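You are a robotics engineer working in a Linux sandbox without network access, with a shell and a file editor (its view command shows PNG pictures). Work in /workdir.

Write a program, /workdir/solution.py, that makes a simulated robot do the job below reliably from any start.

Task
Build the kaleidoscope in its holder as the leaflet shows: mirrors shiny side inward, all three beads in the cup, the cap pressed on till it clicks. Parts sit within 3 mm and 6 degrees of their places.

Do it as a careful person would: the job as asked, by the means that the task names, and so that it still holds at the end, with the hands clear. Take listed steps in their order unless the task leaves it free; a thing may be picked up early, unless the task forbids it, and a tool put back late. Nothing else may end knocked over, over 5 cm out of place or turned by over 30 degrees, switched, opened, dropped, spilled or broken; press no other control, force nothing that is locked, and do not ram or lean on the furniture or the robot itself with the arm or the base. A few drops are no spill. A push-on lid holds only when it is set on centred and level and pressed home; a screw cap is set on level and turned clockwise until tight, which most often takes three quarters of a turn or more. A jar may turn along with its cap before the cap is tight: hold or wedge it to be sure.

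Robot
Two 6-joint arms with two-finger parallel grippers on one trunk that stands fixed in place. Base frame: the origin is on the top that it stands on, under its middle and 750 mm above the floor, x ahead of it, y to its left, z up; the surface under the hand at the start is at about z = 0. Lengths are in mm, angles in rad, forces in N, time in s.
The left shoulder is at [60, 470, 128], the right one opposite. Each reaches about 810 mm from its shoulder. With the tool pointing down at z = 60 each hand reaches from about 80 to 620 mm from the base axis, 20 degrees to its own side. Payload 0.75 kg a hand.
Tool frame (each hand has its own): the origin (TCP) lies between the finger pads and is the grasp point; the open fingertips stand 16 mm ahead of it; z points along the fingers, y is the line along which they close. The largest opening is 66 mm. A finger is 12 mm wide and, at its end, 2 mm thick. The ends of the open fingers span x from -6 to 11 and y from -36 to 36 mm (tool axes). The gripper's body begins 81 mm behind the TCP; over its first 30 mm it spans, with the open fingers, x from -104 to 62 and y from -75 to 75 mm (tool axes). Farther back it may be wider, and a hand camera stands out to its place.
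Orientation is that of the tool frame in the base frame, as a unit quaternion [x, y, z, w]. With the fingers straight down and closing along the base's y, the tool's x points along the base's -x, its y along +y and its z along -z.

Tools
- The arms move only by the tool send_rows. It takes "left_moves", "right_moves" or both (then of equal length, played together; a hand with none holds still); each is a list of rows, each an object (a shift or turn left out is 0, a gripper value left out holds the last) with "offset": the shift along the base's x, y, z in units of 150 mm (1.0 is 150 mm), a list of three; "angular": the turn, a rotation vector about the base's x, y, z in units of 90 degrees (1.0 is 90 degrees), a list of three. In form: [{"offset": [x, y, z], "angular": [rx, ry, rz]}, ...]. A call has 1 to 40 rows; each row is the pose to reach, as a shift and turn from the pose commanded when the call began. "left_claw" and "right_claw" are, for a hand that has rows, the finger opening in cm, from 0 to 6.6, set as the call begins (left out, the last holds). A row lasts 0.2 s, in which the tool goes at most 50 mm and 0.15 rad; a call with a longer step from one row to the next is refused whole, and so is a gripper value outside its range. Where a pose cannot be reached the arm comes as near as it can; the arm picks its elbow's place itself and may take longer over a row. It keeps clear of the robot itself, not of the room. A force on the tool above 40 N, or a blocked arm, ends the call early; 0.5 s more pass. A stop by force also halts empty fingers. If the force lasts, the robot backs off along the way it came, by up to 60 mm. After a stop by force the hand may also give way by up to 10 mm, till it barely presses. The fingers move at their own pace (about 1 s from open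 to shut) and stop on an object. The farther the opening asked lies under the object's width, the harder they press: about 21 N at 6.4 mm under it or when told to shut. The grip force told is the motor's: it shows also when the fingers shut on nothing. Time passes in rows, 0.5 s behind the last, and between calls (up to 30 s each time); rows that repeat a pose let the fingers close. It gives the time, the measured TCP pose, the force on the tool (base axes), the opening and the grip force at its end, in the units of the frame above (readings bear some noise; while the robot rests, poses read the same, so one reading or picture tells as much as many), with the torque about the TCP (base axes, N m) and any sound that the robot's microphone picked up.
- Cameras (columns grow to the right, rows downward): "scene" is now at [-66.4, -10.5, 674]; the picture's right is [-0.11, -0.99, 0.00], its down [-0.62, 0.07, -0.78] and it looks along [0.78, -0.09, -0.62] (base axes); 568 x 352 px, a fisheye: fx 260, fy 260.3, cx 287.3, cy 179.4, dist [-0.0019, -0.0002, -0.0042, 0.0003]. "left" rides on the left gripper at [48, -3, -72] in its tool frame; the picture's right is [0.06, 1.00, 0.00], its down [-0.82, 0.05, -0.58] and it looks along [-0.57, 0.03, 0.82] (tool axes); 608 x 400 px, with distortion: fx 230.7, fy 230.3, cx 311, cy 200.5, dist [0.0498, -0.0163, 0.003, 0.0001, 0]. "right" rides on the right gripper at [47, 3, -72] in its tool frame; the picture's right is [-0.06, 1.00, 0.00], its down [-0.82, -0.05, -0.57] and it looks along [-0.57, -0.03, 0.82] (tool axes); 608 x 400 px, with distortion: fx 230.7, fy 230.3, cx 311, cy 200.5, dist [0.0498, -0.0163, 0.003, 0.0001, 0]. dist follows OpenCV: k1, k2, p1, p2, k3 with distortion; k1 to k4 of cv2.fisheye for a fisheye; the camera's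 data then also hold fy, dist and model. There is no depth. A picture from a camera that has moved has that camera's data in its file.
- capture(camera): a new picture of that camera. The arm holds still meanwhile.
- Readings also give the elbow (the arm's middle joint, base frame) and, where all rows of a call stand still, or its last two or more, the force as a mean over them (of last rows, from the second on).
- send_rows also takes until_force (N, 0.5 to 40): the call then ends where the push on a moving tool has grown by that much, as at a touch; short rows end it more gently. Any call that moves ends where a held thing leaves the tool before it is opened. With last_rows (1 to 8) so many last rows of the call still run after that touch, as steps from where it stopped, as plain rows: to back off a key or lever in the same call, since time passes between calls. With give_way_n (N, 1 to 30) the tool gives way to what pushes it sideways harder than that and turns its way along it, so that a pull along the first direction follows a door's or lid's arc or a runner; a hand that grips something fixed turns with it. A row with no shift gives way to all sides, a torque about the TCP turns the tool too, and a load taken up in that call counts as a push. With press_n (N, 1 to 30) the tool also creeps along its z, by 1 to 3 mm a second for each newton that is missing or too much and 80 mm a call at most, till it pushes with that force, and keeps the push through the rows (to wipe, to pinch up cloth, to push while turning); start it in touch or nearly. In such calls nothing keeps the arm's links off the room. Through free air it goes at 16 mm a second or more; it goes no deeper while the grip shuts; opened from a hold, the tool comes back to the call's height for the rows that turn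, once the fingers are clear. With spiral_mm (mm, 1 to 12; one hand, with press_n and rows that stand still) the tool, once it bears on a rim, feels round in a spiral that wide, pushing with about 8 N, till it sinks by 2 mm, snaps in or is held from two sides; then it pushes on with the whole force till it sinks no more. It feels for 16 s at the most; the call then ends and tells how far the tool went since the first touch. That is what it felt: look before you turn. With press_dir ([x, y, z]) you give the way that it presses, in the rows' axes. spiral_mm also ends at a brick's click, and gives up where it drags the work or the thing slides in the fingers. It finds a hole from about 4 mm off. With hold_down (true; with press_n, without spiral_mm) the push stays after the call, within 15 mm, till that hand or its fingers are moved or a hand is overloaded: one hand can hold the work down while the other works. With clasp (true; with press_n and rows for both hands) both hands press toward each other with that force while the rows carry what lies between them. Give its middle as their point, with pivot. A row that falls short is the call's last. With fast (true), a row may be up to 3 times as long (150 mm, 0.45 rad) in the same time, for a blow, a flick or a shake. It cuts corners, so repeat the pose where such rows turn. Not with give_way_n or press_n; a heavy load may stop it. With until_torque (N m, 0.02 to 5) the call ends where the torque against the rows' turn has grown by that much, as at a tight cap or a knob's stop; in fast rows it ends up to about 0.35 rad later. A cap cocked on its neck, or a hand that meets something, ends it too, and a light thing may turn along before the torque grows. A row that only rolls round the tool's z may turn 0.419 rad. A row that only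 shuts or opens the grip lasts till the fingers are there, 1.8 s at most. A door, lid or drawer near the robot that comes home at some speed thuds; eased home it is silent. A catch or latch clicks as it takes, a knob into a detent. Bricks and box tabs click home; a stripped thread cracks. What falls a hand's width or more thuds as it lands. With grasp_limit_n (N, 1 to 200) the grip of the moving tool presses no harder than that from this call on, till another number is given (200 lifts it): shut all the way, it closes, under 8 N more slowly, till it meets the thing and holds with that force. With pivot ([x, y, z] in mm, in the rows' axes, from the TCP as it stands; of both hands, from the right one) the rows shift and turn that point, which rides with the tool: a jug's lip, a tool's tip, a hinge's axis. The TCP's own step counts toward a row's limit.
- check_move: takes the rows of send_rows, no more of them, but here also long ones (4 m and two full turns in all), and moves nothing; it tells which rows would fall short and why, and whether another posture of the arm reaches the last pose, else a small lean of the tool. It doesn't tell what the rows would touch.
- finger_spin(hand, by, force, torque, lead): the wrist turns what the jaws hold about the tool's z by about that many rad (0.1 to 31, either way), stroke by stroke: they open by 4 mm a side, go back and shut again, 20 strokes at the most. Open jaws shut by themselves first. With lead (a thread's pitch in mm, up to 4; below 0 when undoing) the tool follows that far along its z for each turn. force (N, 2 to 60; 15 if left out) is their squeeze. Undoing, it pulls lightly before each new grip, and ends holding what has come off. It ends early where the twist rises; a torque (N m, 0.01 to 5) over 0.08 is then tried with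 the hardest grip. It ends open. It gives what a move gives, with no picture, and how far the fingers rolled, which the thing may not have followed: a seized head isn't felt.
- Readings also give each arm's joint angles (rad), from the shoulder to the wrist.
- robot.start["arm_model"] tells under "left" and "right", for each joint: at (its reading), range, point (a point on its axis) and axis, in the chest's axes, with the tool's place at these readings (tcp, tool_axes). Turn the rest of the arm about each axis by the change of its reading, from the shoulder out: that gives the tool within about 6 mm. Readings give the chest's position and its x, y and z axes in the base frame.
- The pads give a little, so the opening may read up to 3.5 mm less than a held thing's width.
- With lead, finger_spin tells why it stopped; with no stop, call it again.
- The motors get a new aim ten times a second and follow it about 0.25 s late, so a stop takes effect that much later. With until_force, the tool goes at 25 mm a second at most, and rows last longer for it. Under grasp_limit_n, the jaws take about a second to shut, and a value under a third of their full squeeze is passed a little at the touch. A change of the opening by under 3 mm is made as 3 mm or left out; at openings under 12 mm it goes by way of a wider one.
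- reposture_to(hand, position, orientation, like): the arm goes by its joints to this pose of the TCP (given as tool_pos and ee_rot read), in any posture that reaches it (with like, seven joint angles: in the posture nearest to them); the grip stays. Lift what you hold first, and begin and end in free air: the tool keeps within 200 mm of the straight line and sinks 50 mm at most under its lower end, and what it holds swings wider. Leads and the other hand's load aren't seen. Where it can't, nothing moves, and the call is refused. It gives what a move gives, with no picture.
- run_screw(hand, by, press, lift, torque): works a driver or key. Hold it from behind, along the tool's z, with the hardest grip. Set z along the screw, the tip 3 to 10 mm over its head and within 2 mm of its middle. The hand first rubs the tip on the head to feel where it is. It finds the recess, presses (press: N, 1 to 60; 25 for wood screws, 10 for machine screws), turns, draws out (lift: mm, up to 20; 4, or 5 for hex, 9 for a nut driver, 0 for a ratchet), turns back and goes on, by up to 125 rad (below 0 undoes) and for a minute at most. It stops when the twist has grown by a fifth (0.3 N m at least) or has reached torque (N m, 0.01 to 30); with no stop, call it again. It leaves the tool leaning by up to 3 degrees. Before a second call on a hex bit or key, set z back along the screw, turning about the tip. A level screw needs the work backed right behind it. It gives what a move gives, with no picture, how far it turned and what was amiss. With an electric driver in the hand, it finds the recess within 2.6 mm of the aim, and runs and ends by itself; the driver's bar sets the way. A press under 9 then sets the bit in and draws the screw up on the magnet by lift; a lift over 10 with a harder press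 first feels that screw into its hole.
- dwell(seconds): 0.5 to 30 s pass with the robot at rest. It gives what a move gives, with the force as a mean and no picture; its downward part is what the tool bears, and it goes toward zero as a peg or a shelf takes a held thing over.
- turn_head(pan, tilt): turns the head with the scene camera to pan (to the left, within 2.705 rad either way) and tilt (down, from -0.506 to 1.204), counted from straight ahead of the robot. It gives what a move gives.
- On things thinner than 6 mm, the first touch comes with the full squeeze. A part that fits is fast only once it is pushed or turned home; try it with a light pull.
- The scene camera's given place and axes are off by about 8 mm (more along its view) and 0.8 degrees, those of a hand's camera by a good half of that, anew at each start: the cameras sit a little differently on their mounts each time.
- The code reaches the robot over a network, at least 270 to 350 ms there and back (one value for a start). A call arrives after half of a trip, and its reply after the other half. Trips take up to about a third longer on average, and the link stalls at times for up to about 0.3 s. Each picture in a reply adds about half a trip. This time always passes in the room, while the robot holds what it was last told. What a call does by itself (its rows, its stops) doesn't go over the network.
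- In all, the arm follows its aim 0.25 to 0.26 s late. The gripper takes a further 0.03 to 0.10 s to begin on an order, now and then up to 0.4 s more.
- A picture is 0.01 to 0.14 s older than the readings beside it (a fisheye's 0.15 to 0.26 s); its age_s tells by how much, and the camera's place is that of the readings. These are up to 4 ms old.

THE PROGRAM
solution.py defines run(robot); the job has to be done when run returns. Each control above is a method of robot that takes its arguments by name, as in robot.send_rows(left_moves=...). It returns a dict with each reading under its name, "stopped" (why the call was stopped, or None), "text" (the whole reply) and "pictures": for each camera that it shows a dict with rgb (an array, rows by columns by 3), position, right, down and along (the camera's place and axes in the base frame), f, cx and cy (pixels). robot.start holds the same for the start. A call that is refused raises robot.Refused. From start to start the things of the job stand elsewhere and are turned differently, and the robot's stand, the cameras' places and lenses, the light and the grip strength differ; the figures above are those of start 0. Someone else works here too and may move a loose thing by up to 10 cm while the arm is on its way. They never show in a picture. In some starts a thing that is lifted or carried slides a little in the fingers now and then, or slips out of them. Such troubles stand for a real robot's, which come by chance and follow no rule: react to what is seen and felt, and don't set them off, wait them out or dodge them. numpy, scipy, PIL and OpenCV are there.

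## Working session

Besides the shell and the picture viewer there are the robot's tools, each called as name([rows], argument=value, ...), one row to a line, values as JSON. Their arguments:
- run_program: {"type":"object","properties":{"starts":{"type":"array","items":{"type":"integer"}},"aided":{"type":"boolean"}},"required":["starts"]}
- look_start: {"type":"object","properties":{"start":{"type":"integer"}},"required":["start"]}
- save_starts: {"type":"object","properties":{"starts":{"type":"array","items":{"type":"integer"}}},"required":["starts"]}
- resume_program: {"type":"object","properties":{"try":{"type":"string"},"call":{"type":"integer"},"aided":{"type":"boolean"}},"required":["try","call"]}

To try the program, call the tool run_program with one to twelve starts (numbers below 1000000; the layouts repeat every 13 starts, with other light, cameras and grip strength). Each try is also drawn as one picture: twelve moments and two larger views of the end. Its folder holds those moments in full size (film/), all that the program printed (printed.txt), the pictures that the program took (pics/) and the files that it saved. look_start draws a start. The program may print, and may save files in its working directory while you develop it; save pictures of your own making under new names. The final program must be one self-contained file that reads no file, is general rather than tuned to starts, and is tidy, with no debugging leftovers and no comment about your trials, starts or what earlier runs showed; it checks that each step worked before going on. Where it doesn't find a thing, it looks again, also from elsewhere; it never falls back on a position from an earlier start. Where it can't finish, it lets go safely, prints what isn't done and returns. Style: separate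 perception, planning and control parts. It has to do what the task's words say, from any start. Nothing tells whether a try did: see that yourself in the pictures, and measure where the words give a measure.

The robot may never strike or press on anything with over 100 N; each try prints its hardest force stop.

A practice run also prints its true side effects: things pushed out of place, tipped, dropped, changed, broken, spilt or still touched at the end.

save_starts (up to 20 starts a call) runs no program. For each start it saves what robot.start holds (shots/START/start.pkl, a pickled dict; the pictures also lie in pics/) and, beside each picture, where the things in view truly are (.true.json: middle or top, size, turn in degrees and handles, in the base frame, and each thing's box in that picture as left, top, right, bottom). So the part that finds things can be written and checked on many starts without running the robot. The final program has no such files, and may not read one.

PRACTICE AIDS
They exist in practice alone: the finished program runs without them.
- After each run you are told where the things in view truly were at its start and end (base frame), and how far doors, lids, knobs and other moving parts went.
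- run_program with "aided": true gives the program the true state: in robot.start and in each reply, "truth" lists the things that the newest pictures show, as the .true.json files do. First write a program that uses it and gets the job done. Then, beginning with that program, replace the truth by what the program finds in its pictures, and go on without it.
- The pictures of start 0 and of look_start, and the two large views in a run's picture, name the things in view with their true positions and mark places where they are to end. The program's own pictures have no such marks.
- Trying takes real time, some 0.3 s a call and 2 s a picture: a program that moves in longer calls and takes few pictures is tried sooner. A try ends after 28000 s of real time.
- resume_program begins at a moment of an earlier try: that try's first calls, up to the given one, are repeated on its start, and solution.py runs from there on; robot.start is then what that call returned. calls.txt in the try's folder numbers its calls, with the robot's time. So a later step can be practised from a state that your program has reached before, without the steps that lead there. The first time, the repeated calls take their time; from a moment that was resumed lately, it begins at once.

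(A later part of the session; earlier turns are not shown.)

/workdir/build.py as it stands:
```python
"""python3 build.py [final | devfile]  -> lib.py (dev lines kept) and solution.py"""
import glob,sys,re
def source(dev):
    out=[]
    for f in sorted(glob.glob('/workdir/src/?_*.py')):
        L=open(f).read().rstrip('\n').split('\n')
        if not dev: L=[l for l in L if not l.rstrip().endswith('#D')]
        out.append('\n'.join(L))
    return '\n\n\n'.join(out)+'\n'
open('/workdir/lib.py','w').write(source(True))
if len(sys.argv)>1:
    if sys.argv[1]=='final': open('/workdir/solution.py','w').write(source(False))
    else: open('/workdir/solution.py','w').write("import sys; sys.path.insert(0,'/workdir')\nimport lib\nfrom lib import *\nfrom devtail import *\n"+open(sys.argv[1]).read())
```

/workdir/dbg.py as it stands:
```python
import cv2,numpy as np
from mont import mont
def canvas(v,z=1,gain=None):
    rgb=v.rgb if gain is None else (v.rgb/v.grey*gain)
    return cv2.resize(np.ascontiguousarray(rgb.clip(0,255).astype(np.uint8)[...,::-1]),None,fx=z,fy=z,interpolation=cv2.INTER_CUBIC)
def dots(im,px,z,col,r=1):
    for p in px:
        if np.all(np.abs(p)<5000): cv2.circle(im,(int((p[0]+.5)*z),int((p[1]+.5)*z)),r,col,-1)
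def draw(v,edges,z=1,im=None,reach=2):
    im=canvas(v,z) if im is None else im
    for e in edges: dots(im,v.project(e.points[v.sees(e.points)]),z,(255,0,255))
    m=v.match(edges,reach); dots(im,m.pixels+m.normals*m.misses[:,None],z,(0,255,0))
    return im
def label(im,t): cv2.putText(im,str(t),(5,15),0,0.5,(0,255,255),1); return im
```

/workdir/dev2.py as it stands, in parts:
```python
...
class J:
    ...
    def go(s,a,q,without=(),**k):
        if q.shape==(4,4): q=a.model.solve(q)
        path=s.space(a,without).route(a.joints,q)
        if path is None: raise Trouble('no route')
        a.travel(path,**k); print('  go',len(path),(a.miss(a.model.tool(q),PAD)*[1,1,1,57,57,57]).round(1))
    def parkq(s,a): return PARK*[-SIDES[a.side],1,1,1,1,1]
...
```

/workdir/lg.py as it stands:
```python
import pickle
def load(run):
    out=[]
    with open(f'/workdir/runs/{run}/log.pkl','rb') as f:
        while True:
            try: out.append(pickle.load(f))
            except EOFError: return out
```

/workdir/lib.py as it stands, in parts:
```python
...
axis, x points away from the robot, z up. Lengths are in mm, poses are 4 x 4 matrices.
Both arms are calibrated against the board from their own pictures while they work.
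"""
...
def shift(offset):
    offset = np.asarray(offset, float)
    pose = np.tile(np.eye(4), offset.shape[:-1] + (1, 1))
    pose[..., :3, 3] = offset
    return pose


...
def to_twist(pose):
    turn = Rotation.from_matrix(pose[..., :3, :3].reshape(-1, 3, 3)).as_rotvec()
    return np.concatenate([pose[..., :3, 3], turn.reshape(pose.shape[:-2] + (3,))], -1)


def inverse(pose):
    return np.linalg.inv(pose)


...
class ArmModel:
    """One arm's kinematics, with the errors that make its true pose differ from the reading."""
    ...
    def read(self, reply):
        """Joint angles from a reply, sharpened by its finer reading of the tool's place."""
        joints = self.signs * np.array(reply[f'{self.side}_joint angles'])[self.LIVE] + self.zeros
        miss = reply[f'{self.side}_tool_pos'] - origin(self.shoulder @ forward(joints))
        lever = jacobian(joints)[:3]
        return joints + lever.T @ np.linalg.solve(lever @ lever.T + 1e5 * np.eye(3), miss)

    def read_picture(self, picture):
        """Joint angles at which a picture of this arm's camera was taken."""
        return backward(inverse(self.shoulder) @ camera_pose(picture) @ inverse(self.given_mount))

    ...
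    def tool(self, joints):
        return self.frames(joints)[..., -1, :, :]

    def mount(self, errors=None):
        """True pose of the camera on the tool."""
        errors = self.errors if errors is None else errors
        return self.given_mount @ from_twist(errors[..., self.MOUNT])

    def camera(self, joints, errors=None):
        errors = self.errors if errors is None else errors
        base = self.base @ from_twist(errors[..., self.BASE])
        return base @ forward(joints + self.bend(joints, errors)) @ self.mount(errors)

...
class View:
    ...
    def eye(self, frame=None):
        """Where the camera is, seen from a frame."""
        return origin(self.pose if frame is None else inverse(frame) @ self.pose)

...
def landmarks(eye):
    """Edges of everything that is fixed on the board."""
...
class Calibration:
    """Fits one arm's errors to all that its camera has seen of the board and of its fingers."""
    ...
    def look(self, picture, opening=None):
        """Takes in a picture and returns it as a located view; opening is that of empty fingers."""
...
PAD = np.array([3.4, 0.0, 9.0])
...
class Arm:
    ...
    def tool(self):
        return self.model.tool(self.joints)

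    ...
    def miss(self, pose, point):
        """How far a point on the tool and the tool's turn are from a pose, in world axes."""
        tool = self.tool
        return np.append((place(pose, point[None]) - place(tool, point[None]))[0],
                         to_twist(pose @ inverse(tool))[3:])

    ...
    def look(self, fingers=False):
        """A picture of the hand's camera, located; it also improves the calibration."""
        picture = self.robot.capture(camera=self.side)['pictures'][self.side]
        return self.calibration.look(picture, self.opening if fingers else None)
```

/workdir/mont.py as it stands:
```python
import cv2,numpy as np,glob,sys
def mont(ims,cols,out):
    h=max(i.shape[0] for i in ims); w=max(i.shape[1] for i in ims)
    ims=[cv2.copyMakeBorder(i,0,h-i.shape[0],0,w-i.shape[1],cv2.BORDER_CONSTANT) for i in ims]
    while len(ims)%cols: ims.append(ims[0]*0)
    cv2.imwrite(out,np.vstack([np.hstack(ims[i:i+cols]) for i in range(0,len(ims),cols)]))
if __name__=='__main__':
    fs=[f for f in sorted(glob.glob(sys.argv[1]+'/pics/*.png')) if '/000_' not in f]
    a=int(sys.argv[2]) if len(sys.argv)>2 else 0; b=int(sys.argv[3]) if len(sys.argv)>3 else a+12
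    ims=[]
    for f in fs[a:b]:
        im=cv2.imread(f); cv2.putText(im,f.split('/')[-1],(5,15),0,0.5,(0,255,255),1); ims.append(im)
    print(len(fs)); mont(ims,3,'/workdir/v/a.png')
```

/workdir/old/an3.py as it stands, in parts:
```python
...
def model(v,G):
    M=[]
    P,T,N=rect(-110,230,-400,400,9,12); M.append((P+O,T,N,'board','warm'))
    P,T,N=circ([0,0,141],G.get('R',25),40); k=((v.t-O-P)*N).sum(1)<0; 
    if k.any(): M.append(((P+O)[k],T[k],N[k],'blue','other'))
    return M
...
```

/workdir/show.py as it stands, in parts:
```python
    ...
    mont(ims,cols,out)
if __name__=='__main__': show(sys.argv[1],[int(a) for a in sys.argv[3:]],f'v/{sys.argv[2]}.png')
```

View /workdir/v/a.png

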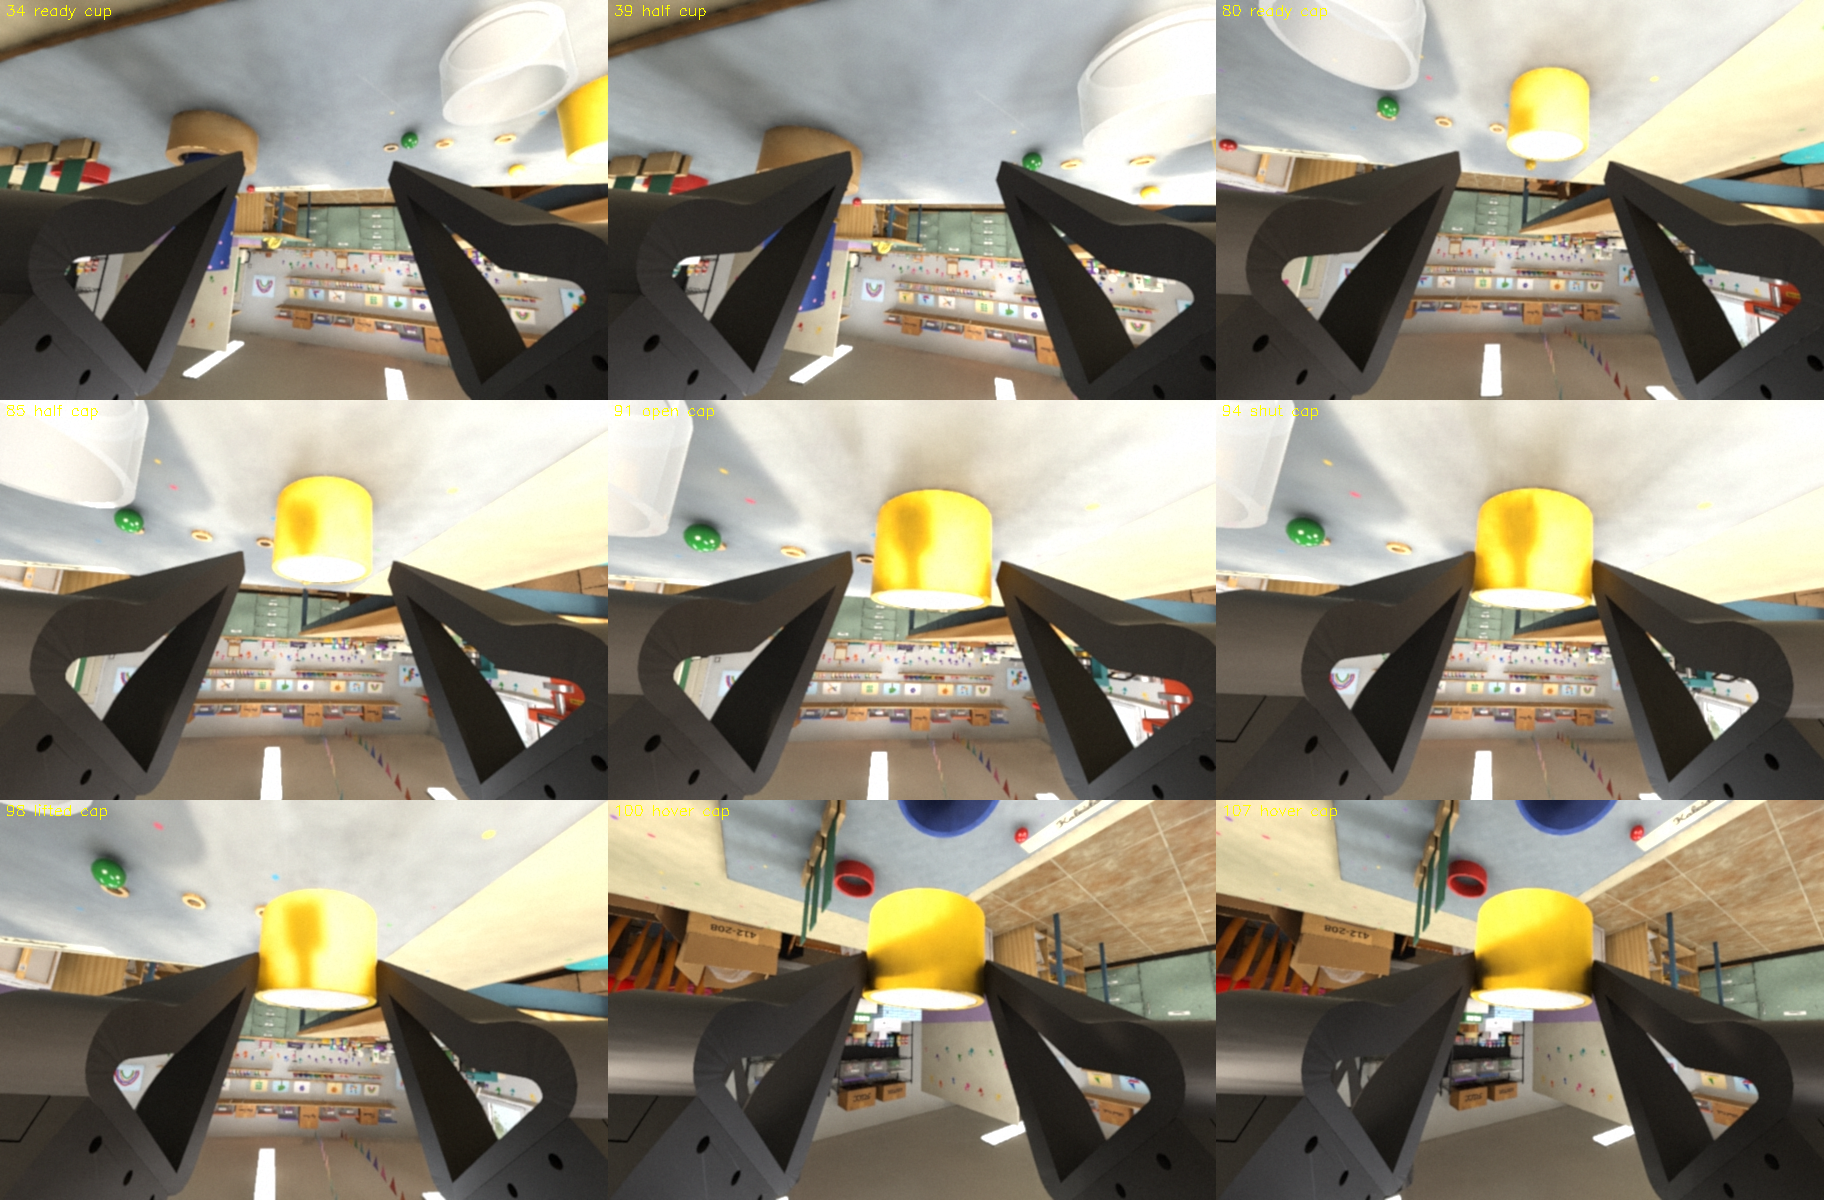

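View /workdir/v/b.png

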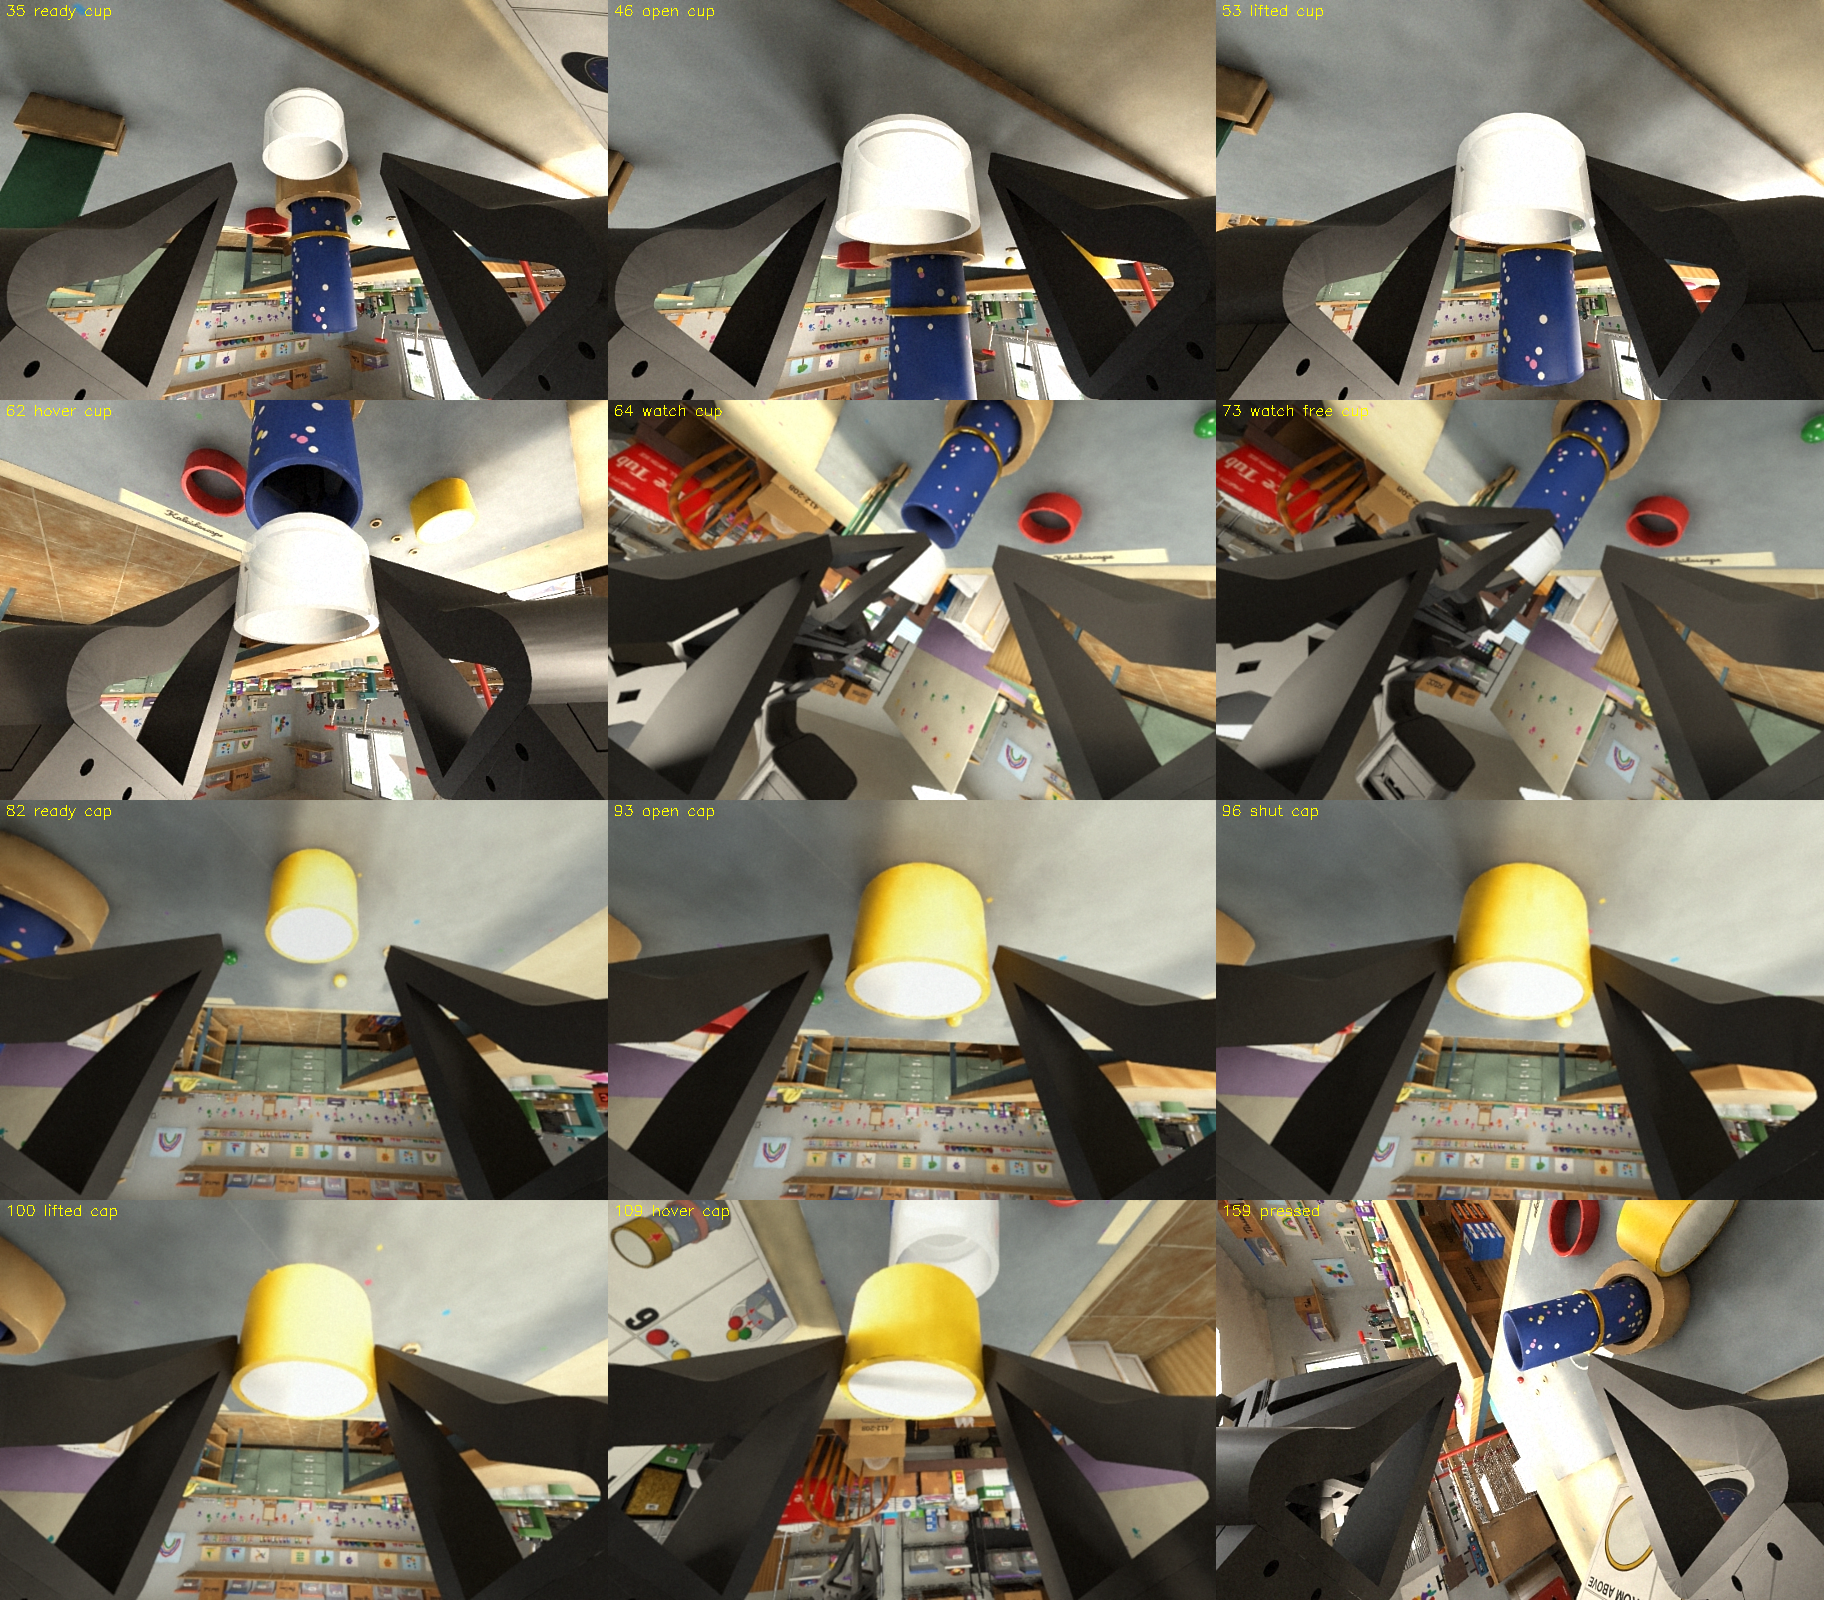

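```bash
cd /workdir; python3 build.py; cat > rp.py <<'E'
import sys,pickle,lib
from lib import *
from lg import load
from dbg import *
np.set_printoptions(precision=1,suppress=True,linewidth=170)
def replay(run,side,upto=99,show=True):
    L=load(run); start=L[0][3]; caps=[l for l in L if l[0]=='capture' and l[2]['camera']==side][:upto]
    m=ArmModel(start,side); O=caps[0][5]['O']; m.base=shift(-O)@m.shoulder; c=Calibration(m); ims=[]
    for l in caps:
        pic=l[3]['pictures'][side]; q=m.read_picture(pic); before=m.camera(q); mb=m.mount()
        v=c.look(pic,l[5]['opening'] if l[4] in('park','survey') else None)
        print(l[1],l[4],v.support,'innov',to_twist(inverse(before)@v.pose)*[1,1,1,57,57,57],'mount',m.errors[m.MOUNT]*[1,1,1,57,57,57],'grey',v.grey)
        if show: ims.append(label(draw(v,landmarks(v.eye())),f'{l[1]} {l[4]} {v.support}'))
    print(m.errors/m.SPREAD)
    return ims
if __name__=='__main__':
    mont(replay(sys.argv[1],sys.argv[2],int(sys.argv[3]))[:12],3,'v/a.png')
E
python3 rp.py 014_start20 left 20; python3 rp.py 014_start21 left 12 | tail -14; python3 rp.py 014_start20 left 9 >/dev/null
```

```text
7 park 139 innov [16.1 13.3  8.4  2.5 -5.9 -2. ] mount [-2.2 -0.4 -5.7 -0.  -0.2 -0.1] grey [200.6 204.8 203.8]
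9 survey 91 innov [-8.  -2.1 -2.3 -0.8  0.3 -0.2] mount [-2.3  0.1 -5.7  0.  -0.3 -0.4] grey [193.8 196.8 193.9]
11 survey 105 innov [ 2.3  1.2  0.5 -0.6 -0.1 -0.1] mount [-2.9 -0.2 -5.7 -0.2  0.1 -0.4] grey [171.9 179.6 180.1]
13 survey 55 innov [-0.7 -0.4  3.9 -0.8  0.2 -0. ] mount [-3.  -0.7 -5.7 -0.5  0.  -0.4] grey [169.2 174.8 174.2]
15 survey 46 innov [ 0.4 -0.  -1.3  0.2 -0.2 -0.3] mount [-3.  -0.4 -5.8 -0.3 -0.1 -0.4] grey [181.9 185.2 183.8]
17 survey 15 innov [ 0.  -0.   0.1 -0.   0.  -0. ] mount [-3.  -0.4 -5.8 -0.3 -0.1 -0.4] grey [193.6 196.5 193.2]
34 ready cup 22 innov [-2.   2.4  2.8 -0.9  0.3  0.4] mount [-2.8 -0.5 -6.  -0.5 -0.2 -0.4] grey [173.8 180.7 183.1]
39 half cup 19 innov [ 0. -0.  0.  0. -0. -0.] mount [-2.8 -0.5 -6.  -0.5 -0.2 -0.4] grey [188.9 195.2 198.7]
50 open cup 3 innov [-0.  0.  0.  0.  0. -0.] mount [-2.8 -0.5 -6.  -0.5 -0.2 -0.4] grey [189.  195.6 198.2]
53 shut cup 5 innov [ 0.  0.  0.  0. -0.  0.] mount [-2.8 -0.5 -6.  -0.5 -0.2 -0.4] grey [175.7 181.8 183.4]
57 lifted cup 2 innov [ 0. -0.  0.  0. -0. -0.] mount [-2.8 -0.5 -6.  -0.5 -0.2 -0.4] grey [170.9 177.6 179.9]
59 hover cup 22 innov [-1.6 -0.4 -0.7  0.2 -0.1 -0.1] mount [-2.8 -0.4 -6.  -0.4 -0.2 -0.5] grey [177.2 185.9 185.4]
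60 hover cup 21 innov [-0.4 -0.1 -0.4  0.1  0.  -0. ] mount [-2.8 -0.4 -6.1 -0.3 -0.2 -0.5] grey [154.8 162.4 162.3]
68 down cup 37 innov [-0.7 -0.5 -0.5  0.1 -0.1 -0.2] mount [-2.7 -0.4 -6.1 -0.3 -0.3 -0.5] grey [171.3 179.4 178.7]
75 after cup 20 innov [ 0.3 -1.3  0.5  0.3  0.2 -0.1] mount [-2.8 -0.3 -6.1 -0.3 -0.2 -0.5] grey [174.7 183.  182.7]
80 ready cap 57 innov [-0.7  0.2 -1.1  0.  -0.6 -0.1] mount [-2.6 -0.3 -6.1 -0.3 -0.2 -0.4] grey [196.4 199.8 199.6]
85 half cap 30 innov [-0.4  1.1  0.5 -0.4 -0.   0.1] mount [-2.6 -0.3 -6.1 -0.3 -0.3 -0.4] grey [224.1 224.7 218.9]
91 open cap 13 innov [-0.  0. -0.  0. -0.  0.] mount [-2.6 -0.3 -6.1 -0.3 -0.3 -0.4] grey [233.2 232.3 224.6]
94 shut cap 17 innov [ 0.  0.  0.  0. -0.  0.] mount [-2.6 -0.3 -6.1 -0.3 -0.3 -0.4] grey [232.9 233.1 226.3]
98 lifted cap 39 innov [ 0.5  1.5  0.  -0.1  0.  -0. ] mount [-2.5 -0.3 -6.2 -0.3 -0.3 -0.4] grey [216.  216.4 209.6]
[ 1.4  0.9  0.5 -3.3  1.6  0.1  0.1  1.2 -3.4 -1.5  0.5  0.8  0.   0.5  1.8 -1.4  0.4  0.  -0.6 -0.1 -1.6 -0.8 -0.8 -1.3  1.1  0.3  0.3]
7 park 121 innov [ 8.  40.  21.9  5.7 -1.1 -4. ] mount [ 2.   5.4  5.8 -0.1 -0.   0. ] grey [187.  189.4 177.5]
9 survey 97 innov [ -4.9 -11.8  -2.5  -1.   -0.8  -0.3] mount [ 2.3  5.3  6.1  0.1 -0.1  0.2] grey [164.8 168.5 158.8]
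11 survey 100 innov [ 4.   0.9  3.1 -0.3  0.1 -0.1] mount [ 2.2  4.7  6.2 -0.3  0.   0.4] grey [137.4 142.8 136.9]
13 survey 29 innov [-4.2 -0.7  5.1  0.2  0.6 -0.3] mount [ 1.1  5.5  5.5 -0.1  0.5 -0.1] grey [154.1 159.6 152.9]
15 survey 36 innov [-1.7 -0.9  1.3  0.2  0.  -0.2] mount [ 1.1  5.5  5.6 -0.   0.5 -0.1] grey [158.8 162.3 154.2]
17 survey 27 innov [ 0.9 -0.4 -0.3  0.2 -0.1 -0.1] mount [ 1.2  5.5  5.6 -0.   0.5 -0.1] grey [171.5 176.4 167.6]
64 watch cup 20 innov [ 0.6  0.2 -0.5 -0.1  0.3  0.5] mount [ 1.   5.6  5.6 -0.   0.6 -0.1] grey [159.8 166.1 158.9]
69 watch down cup 15 innov [ 0.  0.  0.  0. -0.  0.] mount [ 1.   5.6  5.6 -0.   0.6 -0.1] grey [151.4 157.  150.6]
73 watch free cup 11 innov [ 0. -0.  0. -0. -0.  0.] mount [ 1.   5.6  5.6 -0.   0.6 -0.1] grey [138.4 143.6 137.8]
82 ready cap 10 innov [ 0. -0.  0. -0. -0.  0.] mount [ 1.   5.6  5.6 -0.   0.6 -0.1] grey [168.5 170.5 160. ]
86 half cap 4 innov [-0.  0. -0. -0. -0.  0.] mount [ 1.   5.6  5.6 -0.   0.6 -0.1] grey [174.6 177.6 167.2]
93 open cap 4 innov [ 0.  0.  0. -0. -0. -0.] mount [ 1.   5.6  5.6 -0.   0.6 -0.1] grey [185.3 187.4 176. ]
[ 2.1  0.7  4.1 -3.1  4.2 -0.2 -0.1  0.9 -0.4 -1.1  1.4 -1.   0.   1.1 -1.9  1.9 -0.6  0.   0.3  1.4  1.4 -0.1  1.9 -0.3 -0.2  0.1  0.6]
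```

View /workdir/v/a.png

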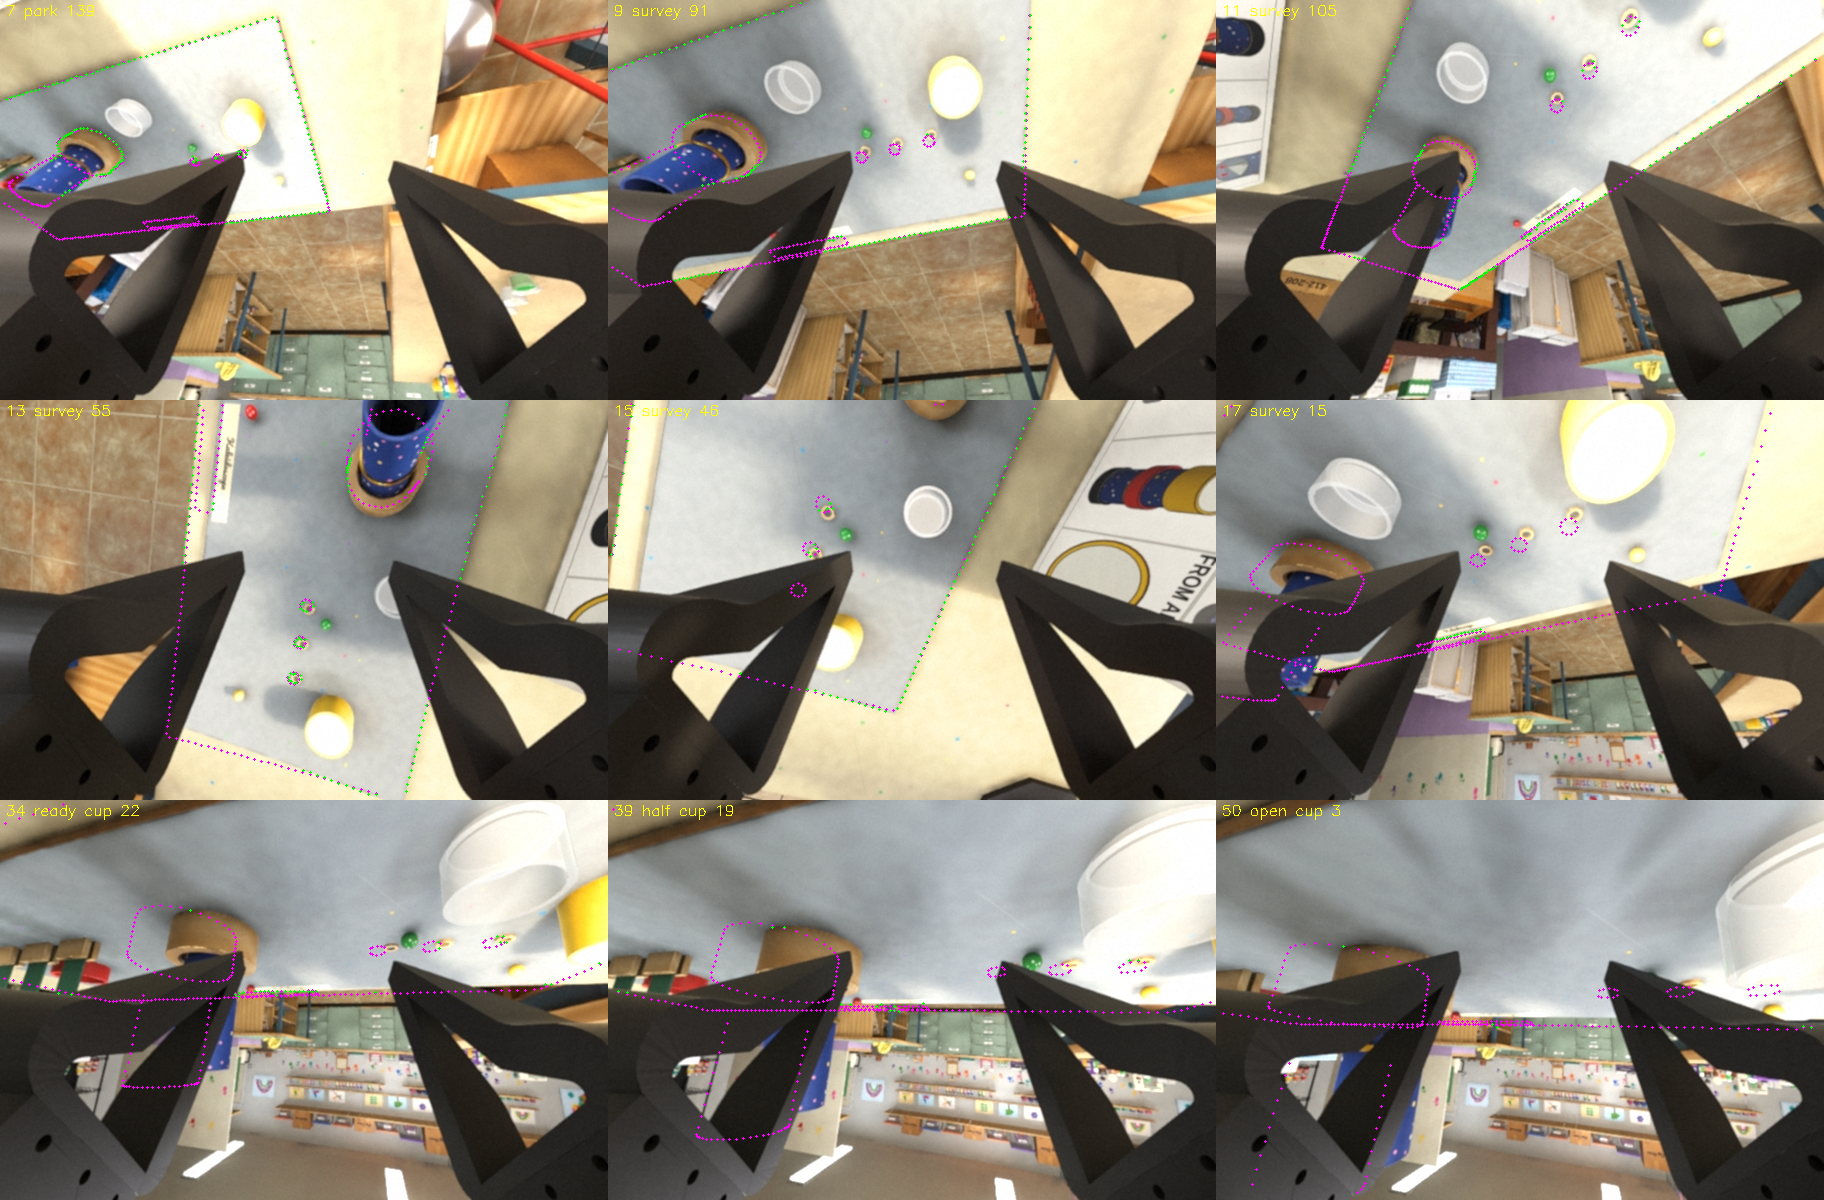

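```bash
cd /workdir; python3 - <<'E'
s=open('dev2.py').read()
s=s.replace("print('  go',len(path),(a.miss(a.model.tool(q),PAD)*[1,1,1,57,57,57]).round(1))","pass")
open('dev2.py','w').write(s)
E
python3 build.py dev2.py
```

```text
(no output)
```

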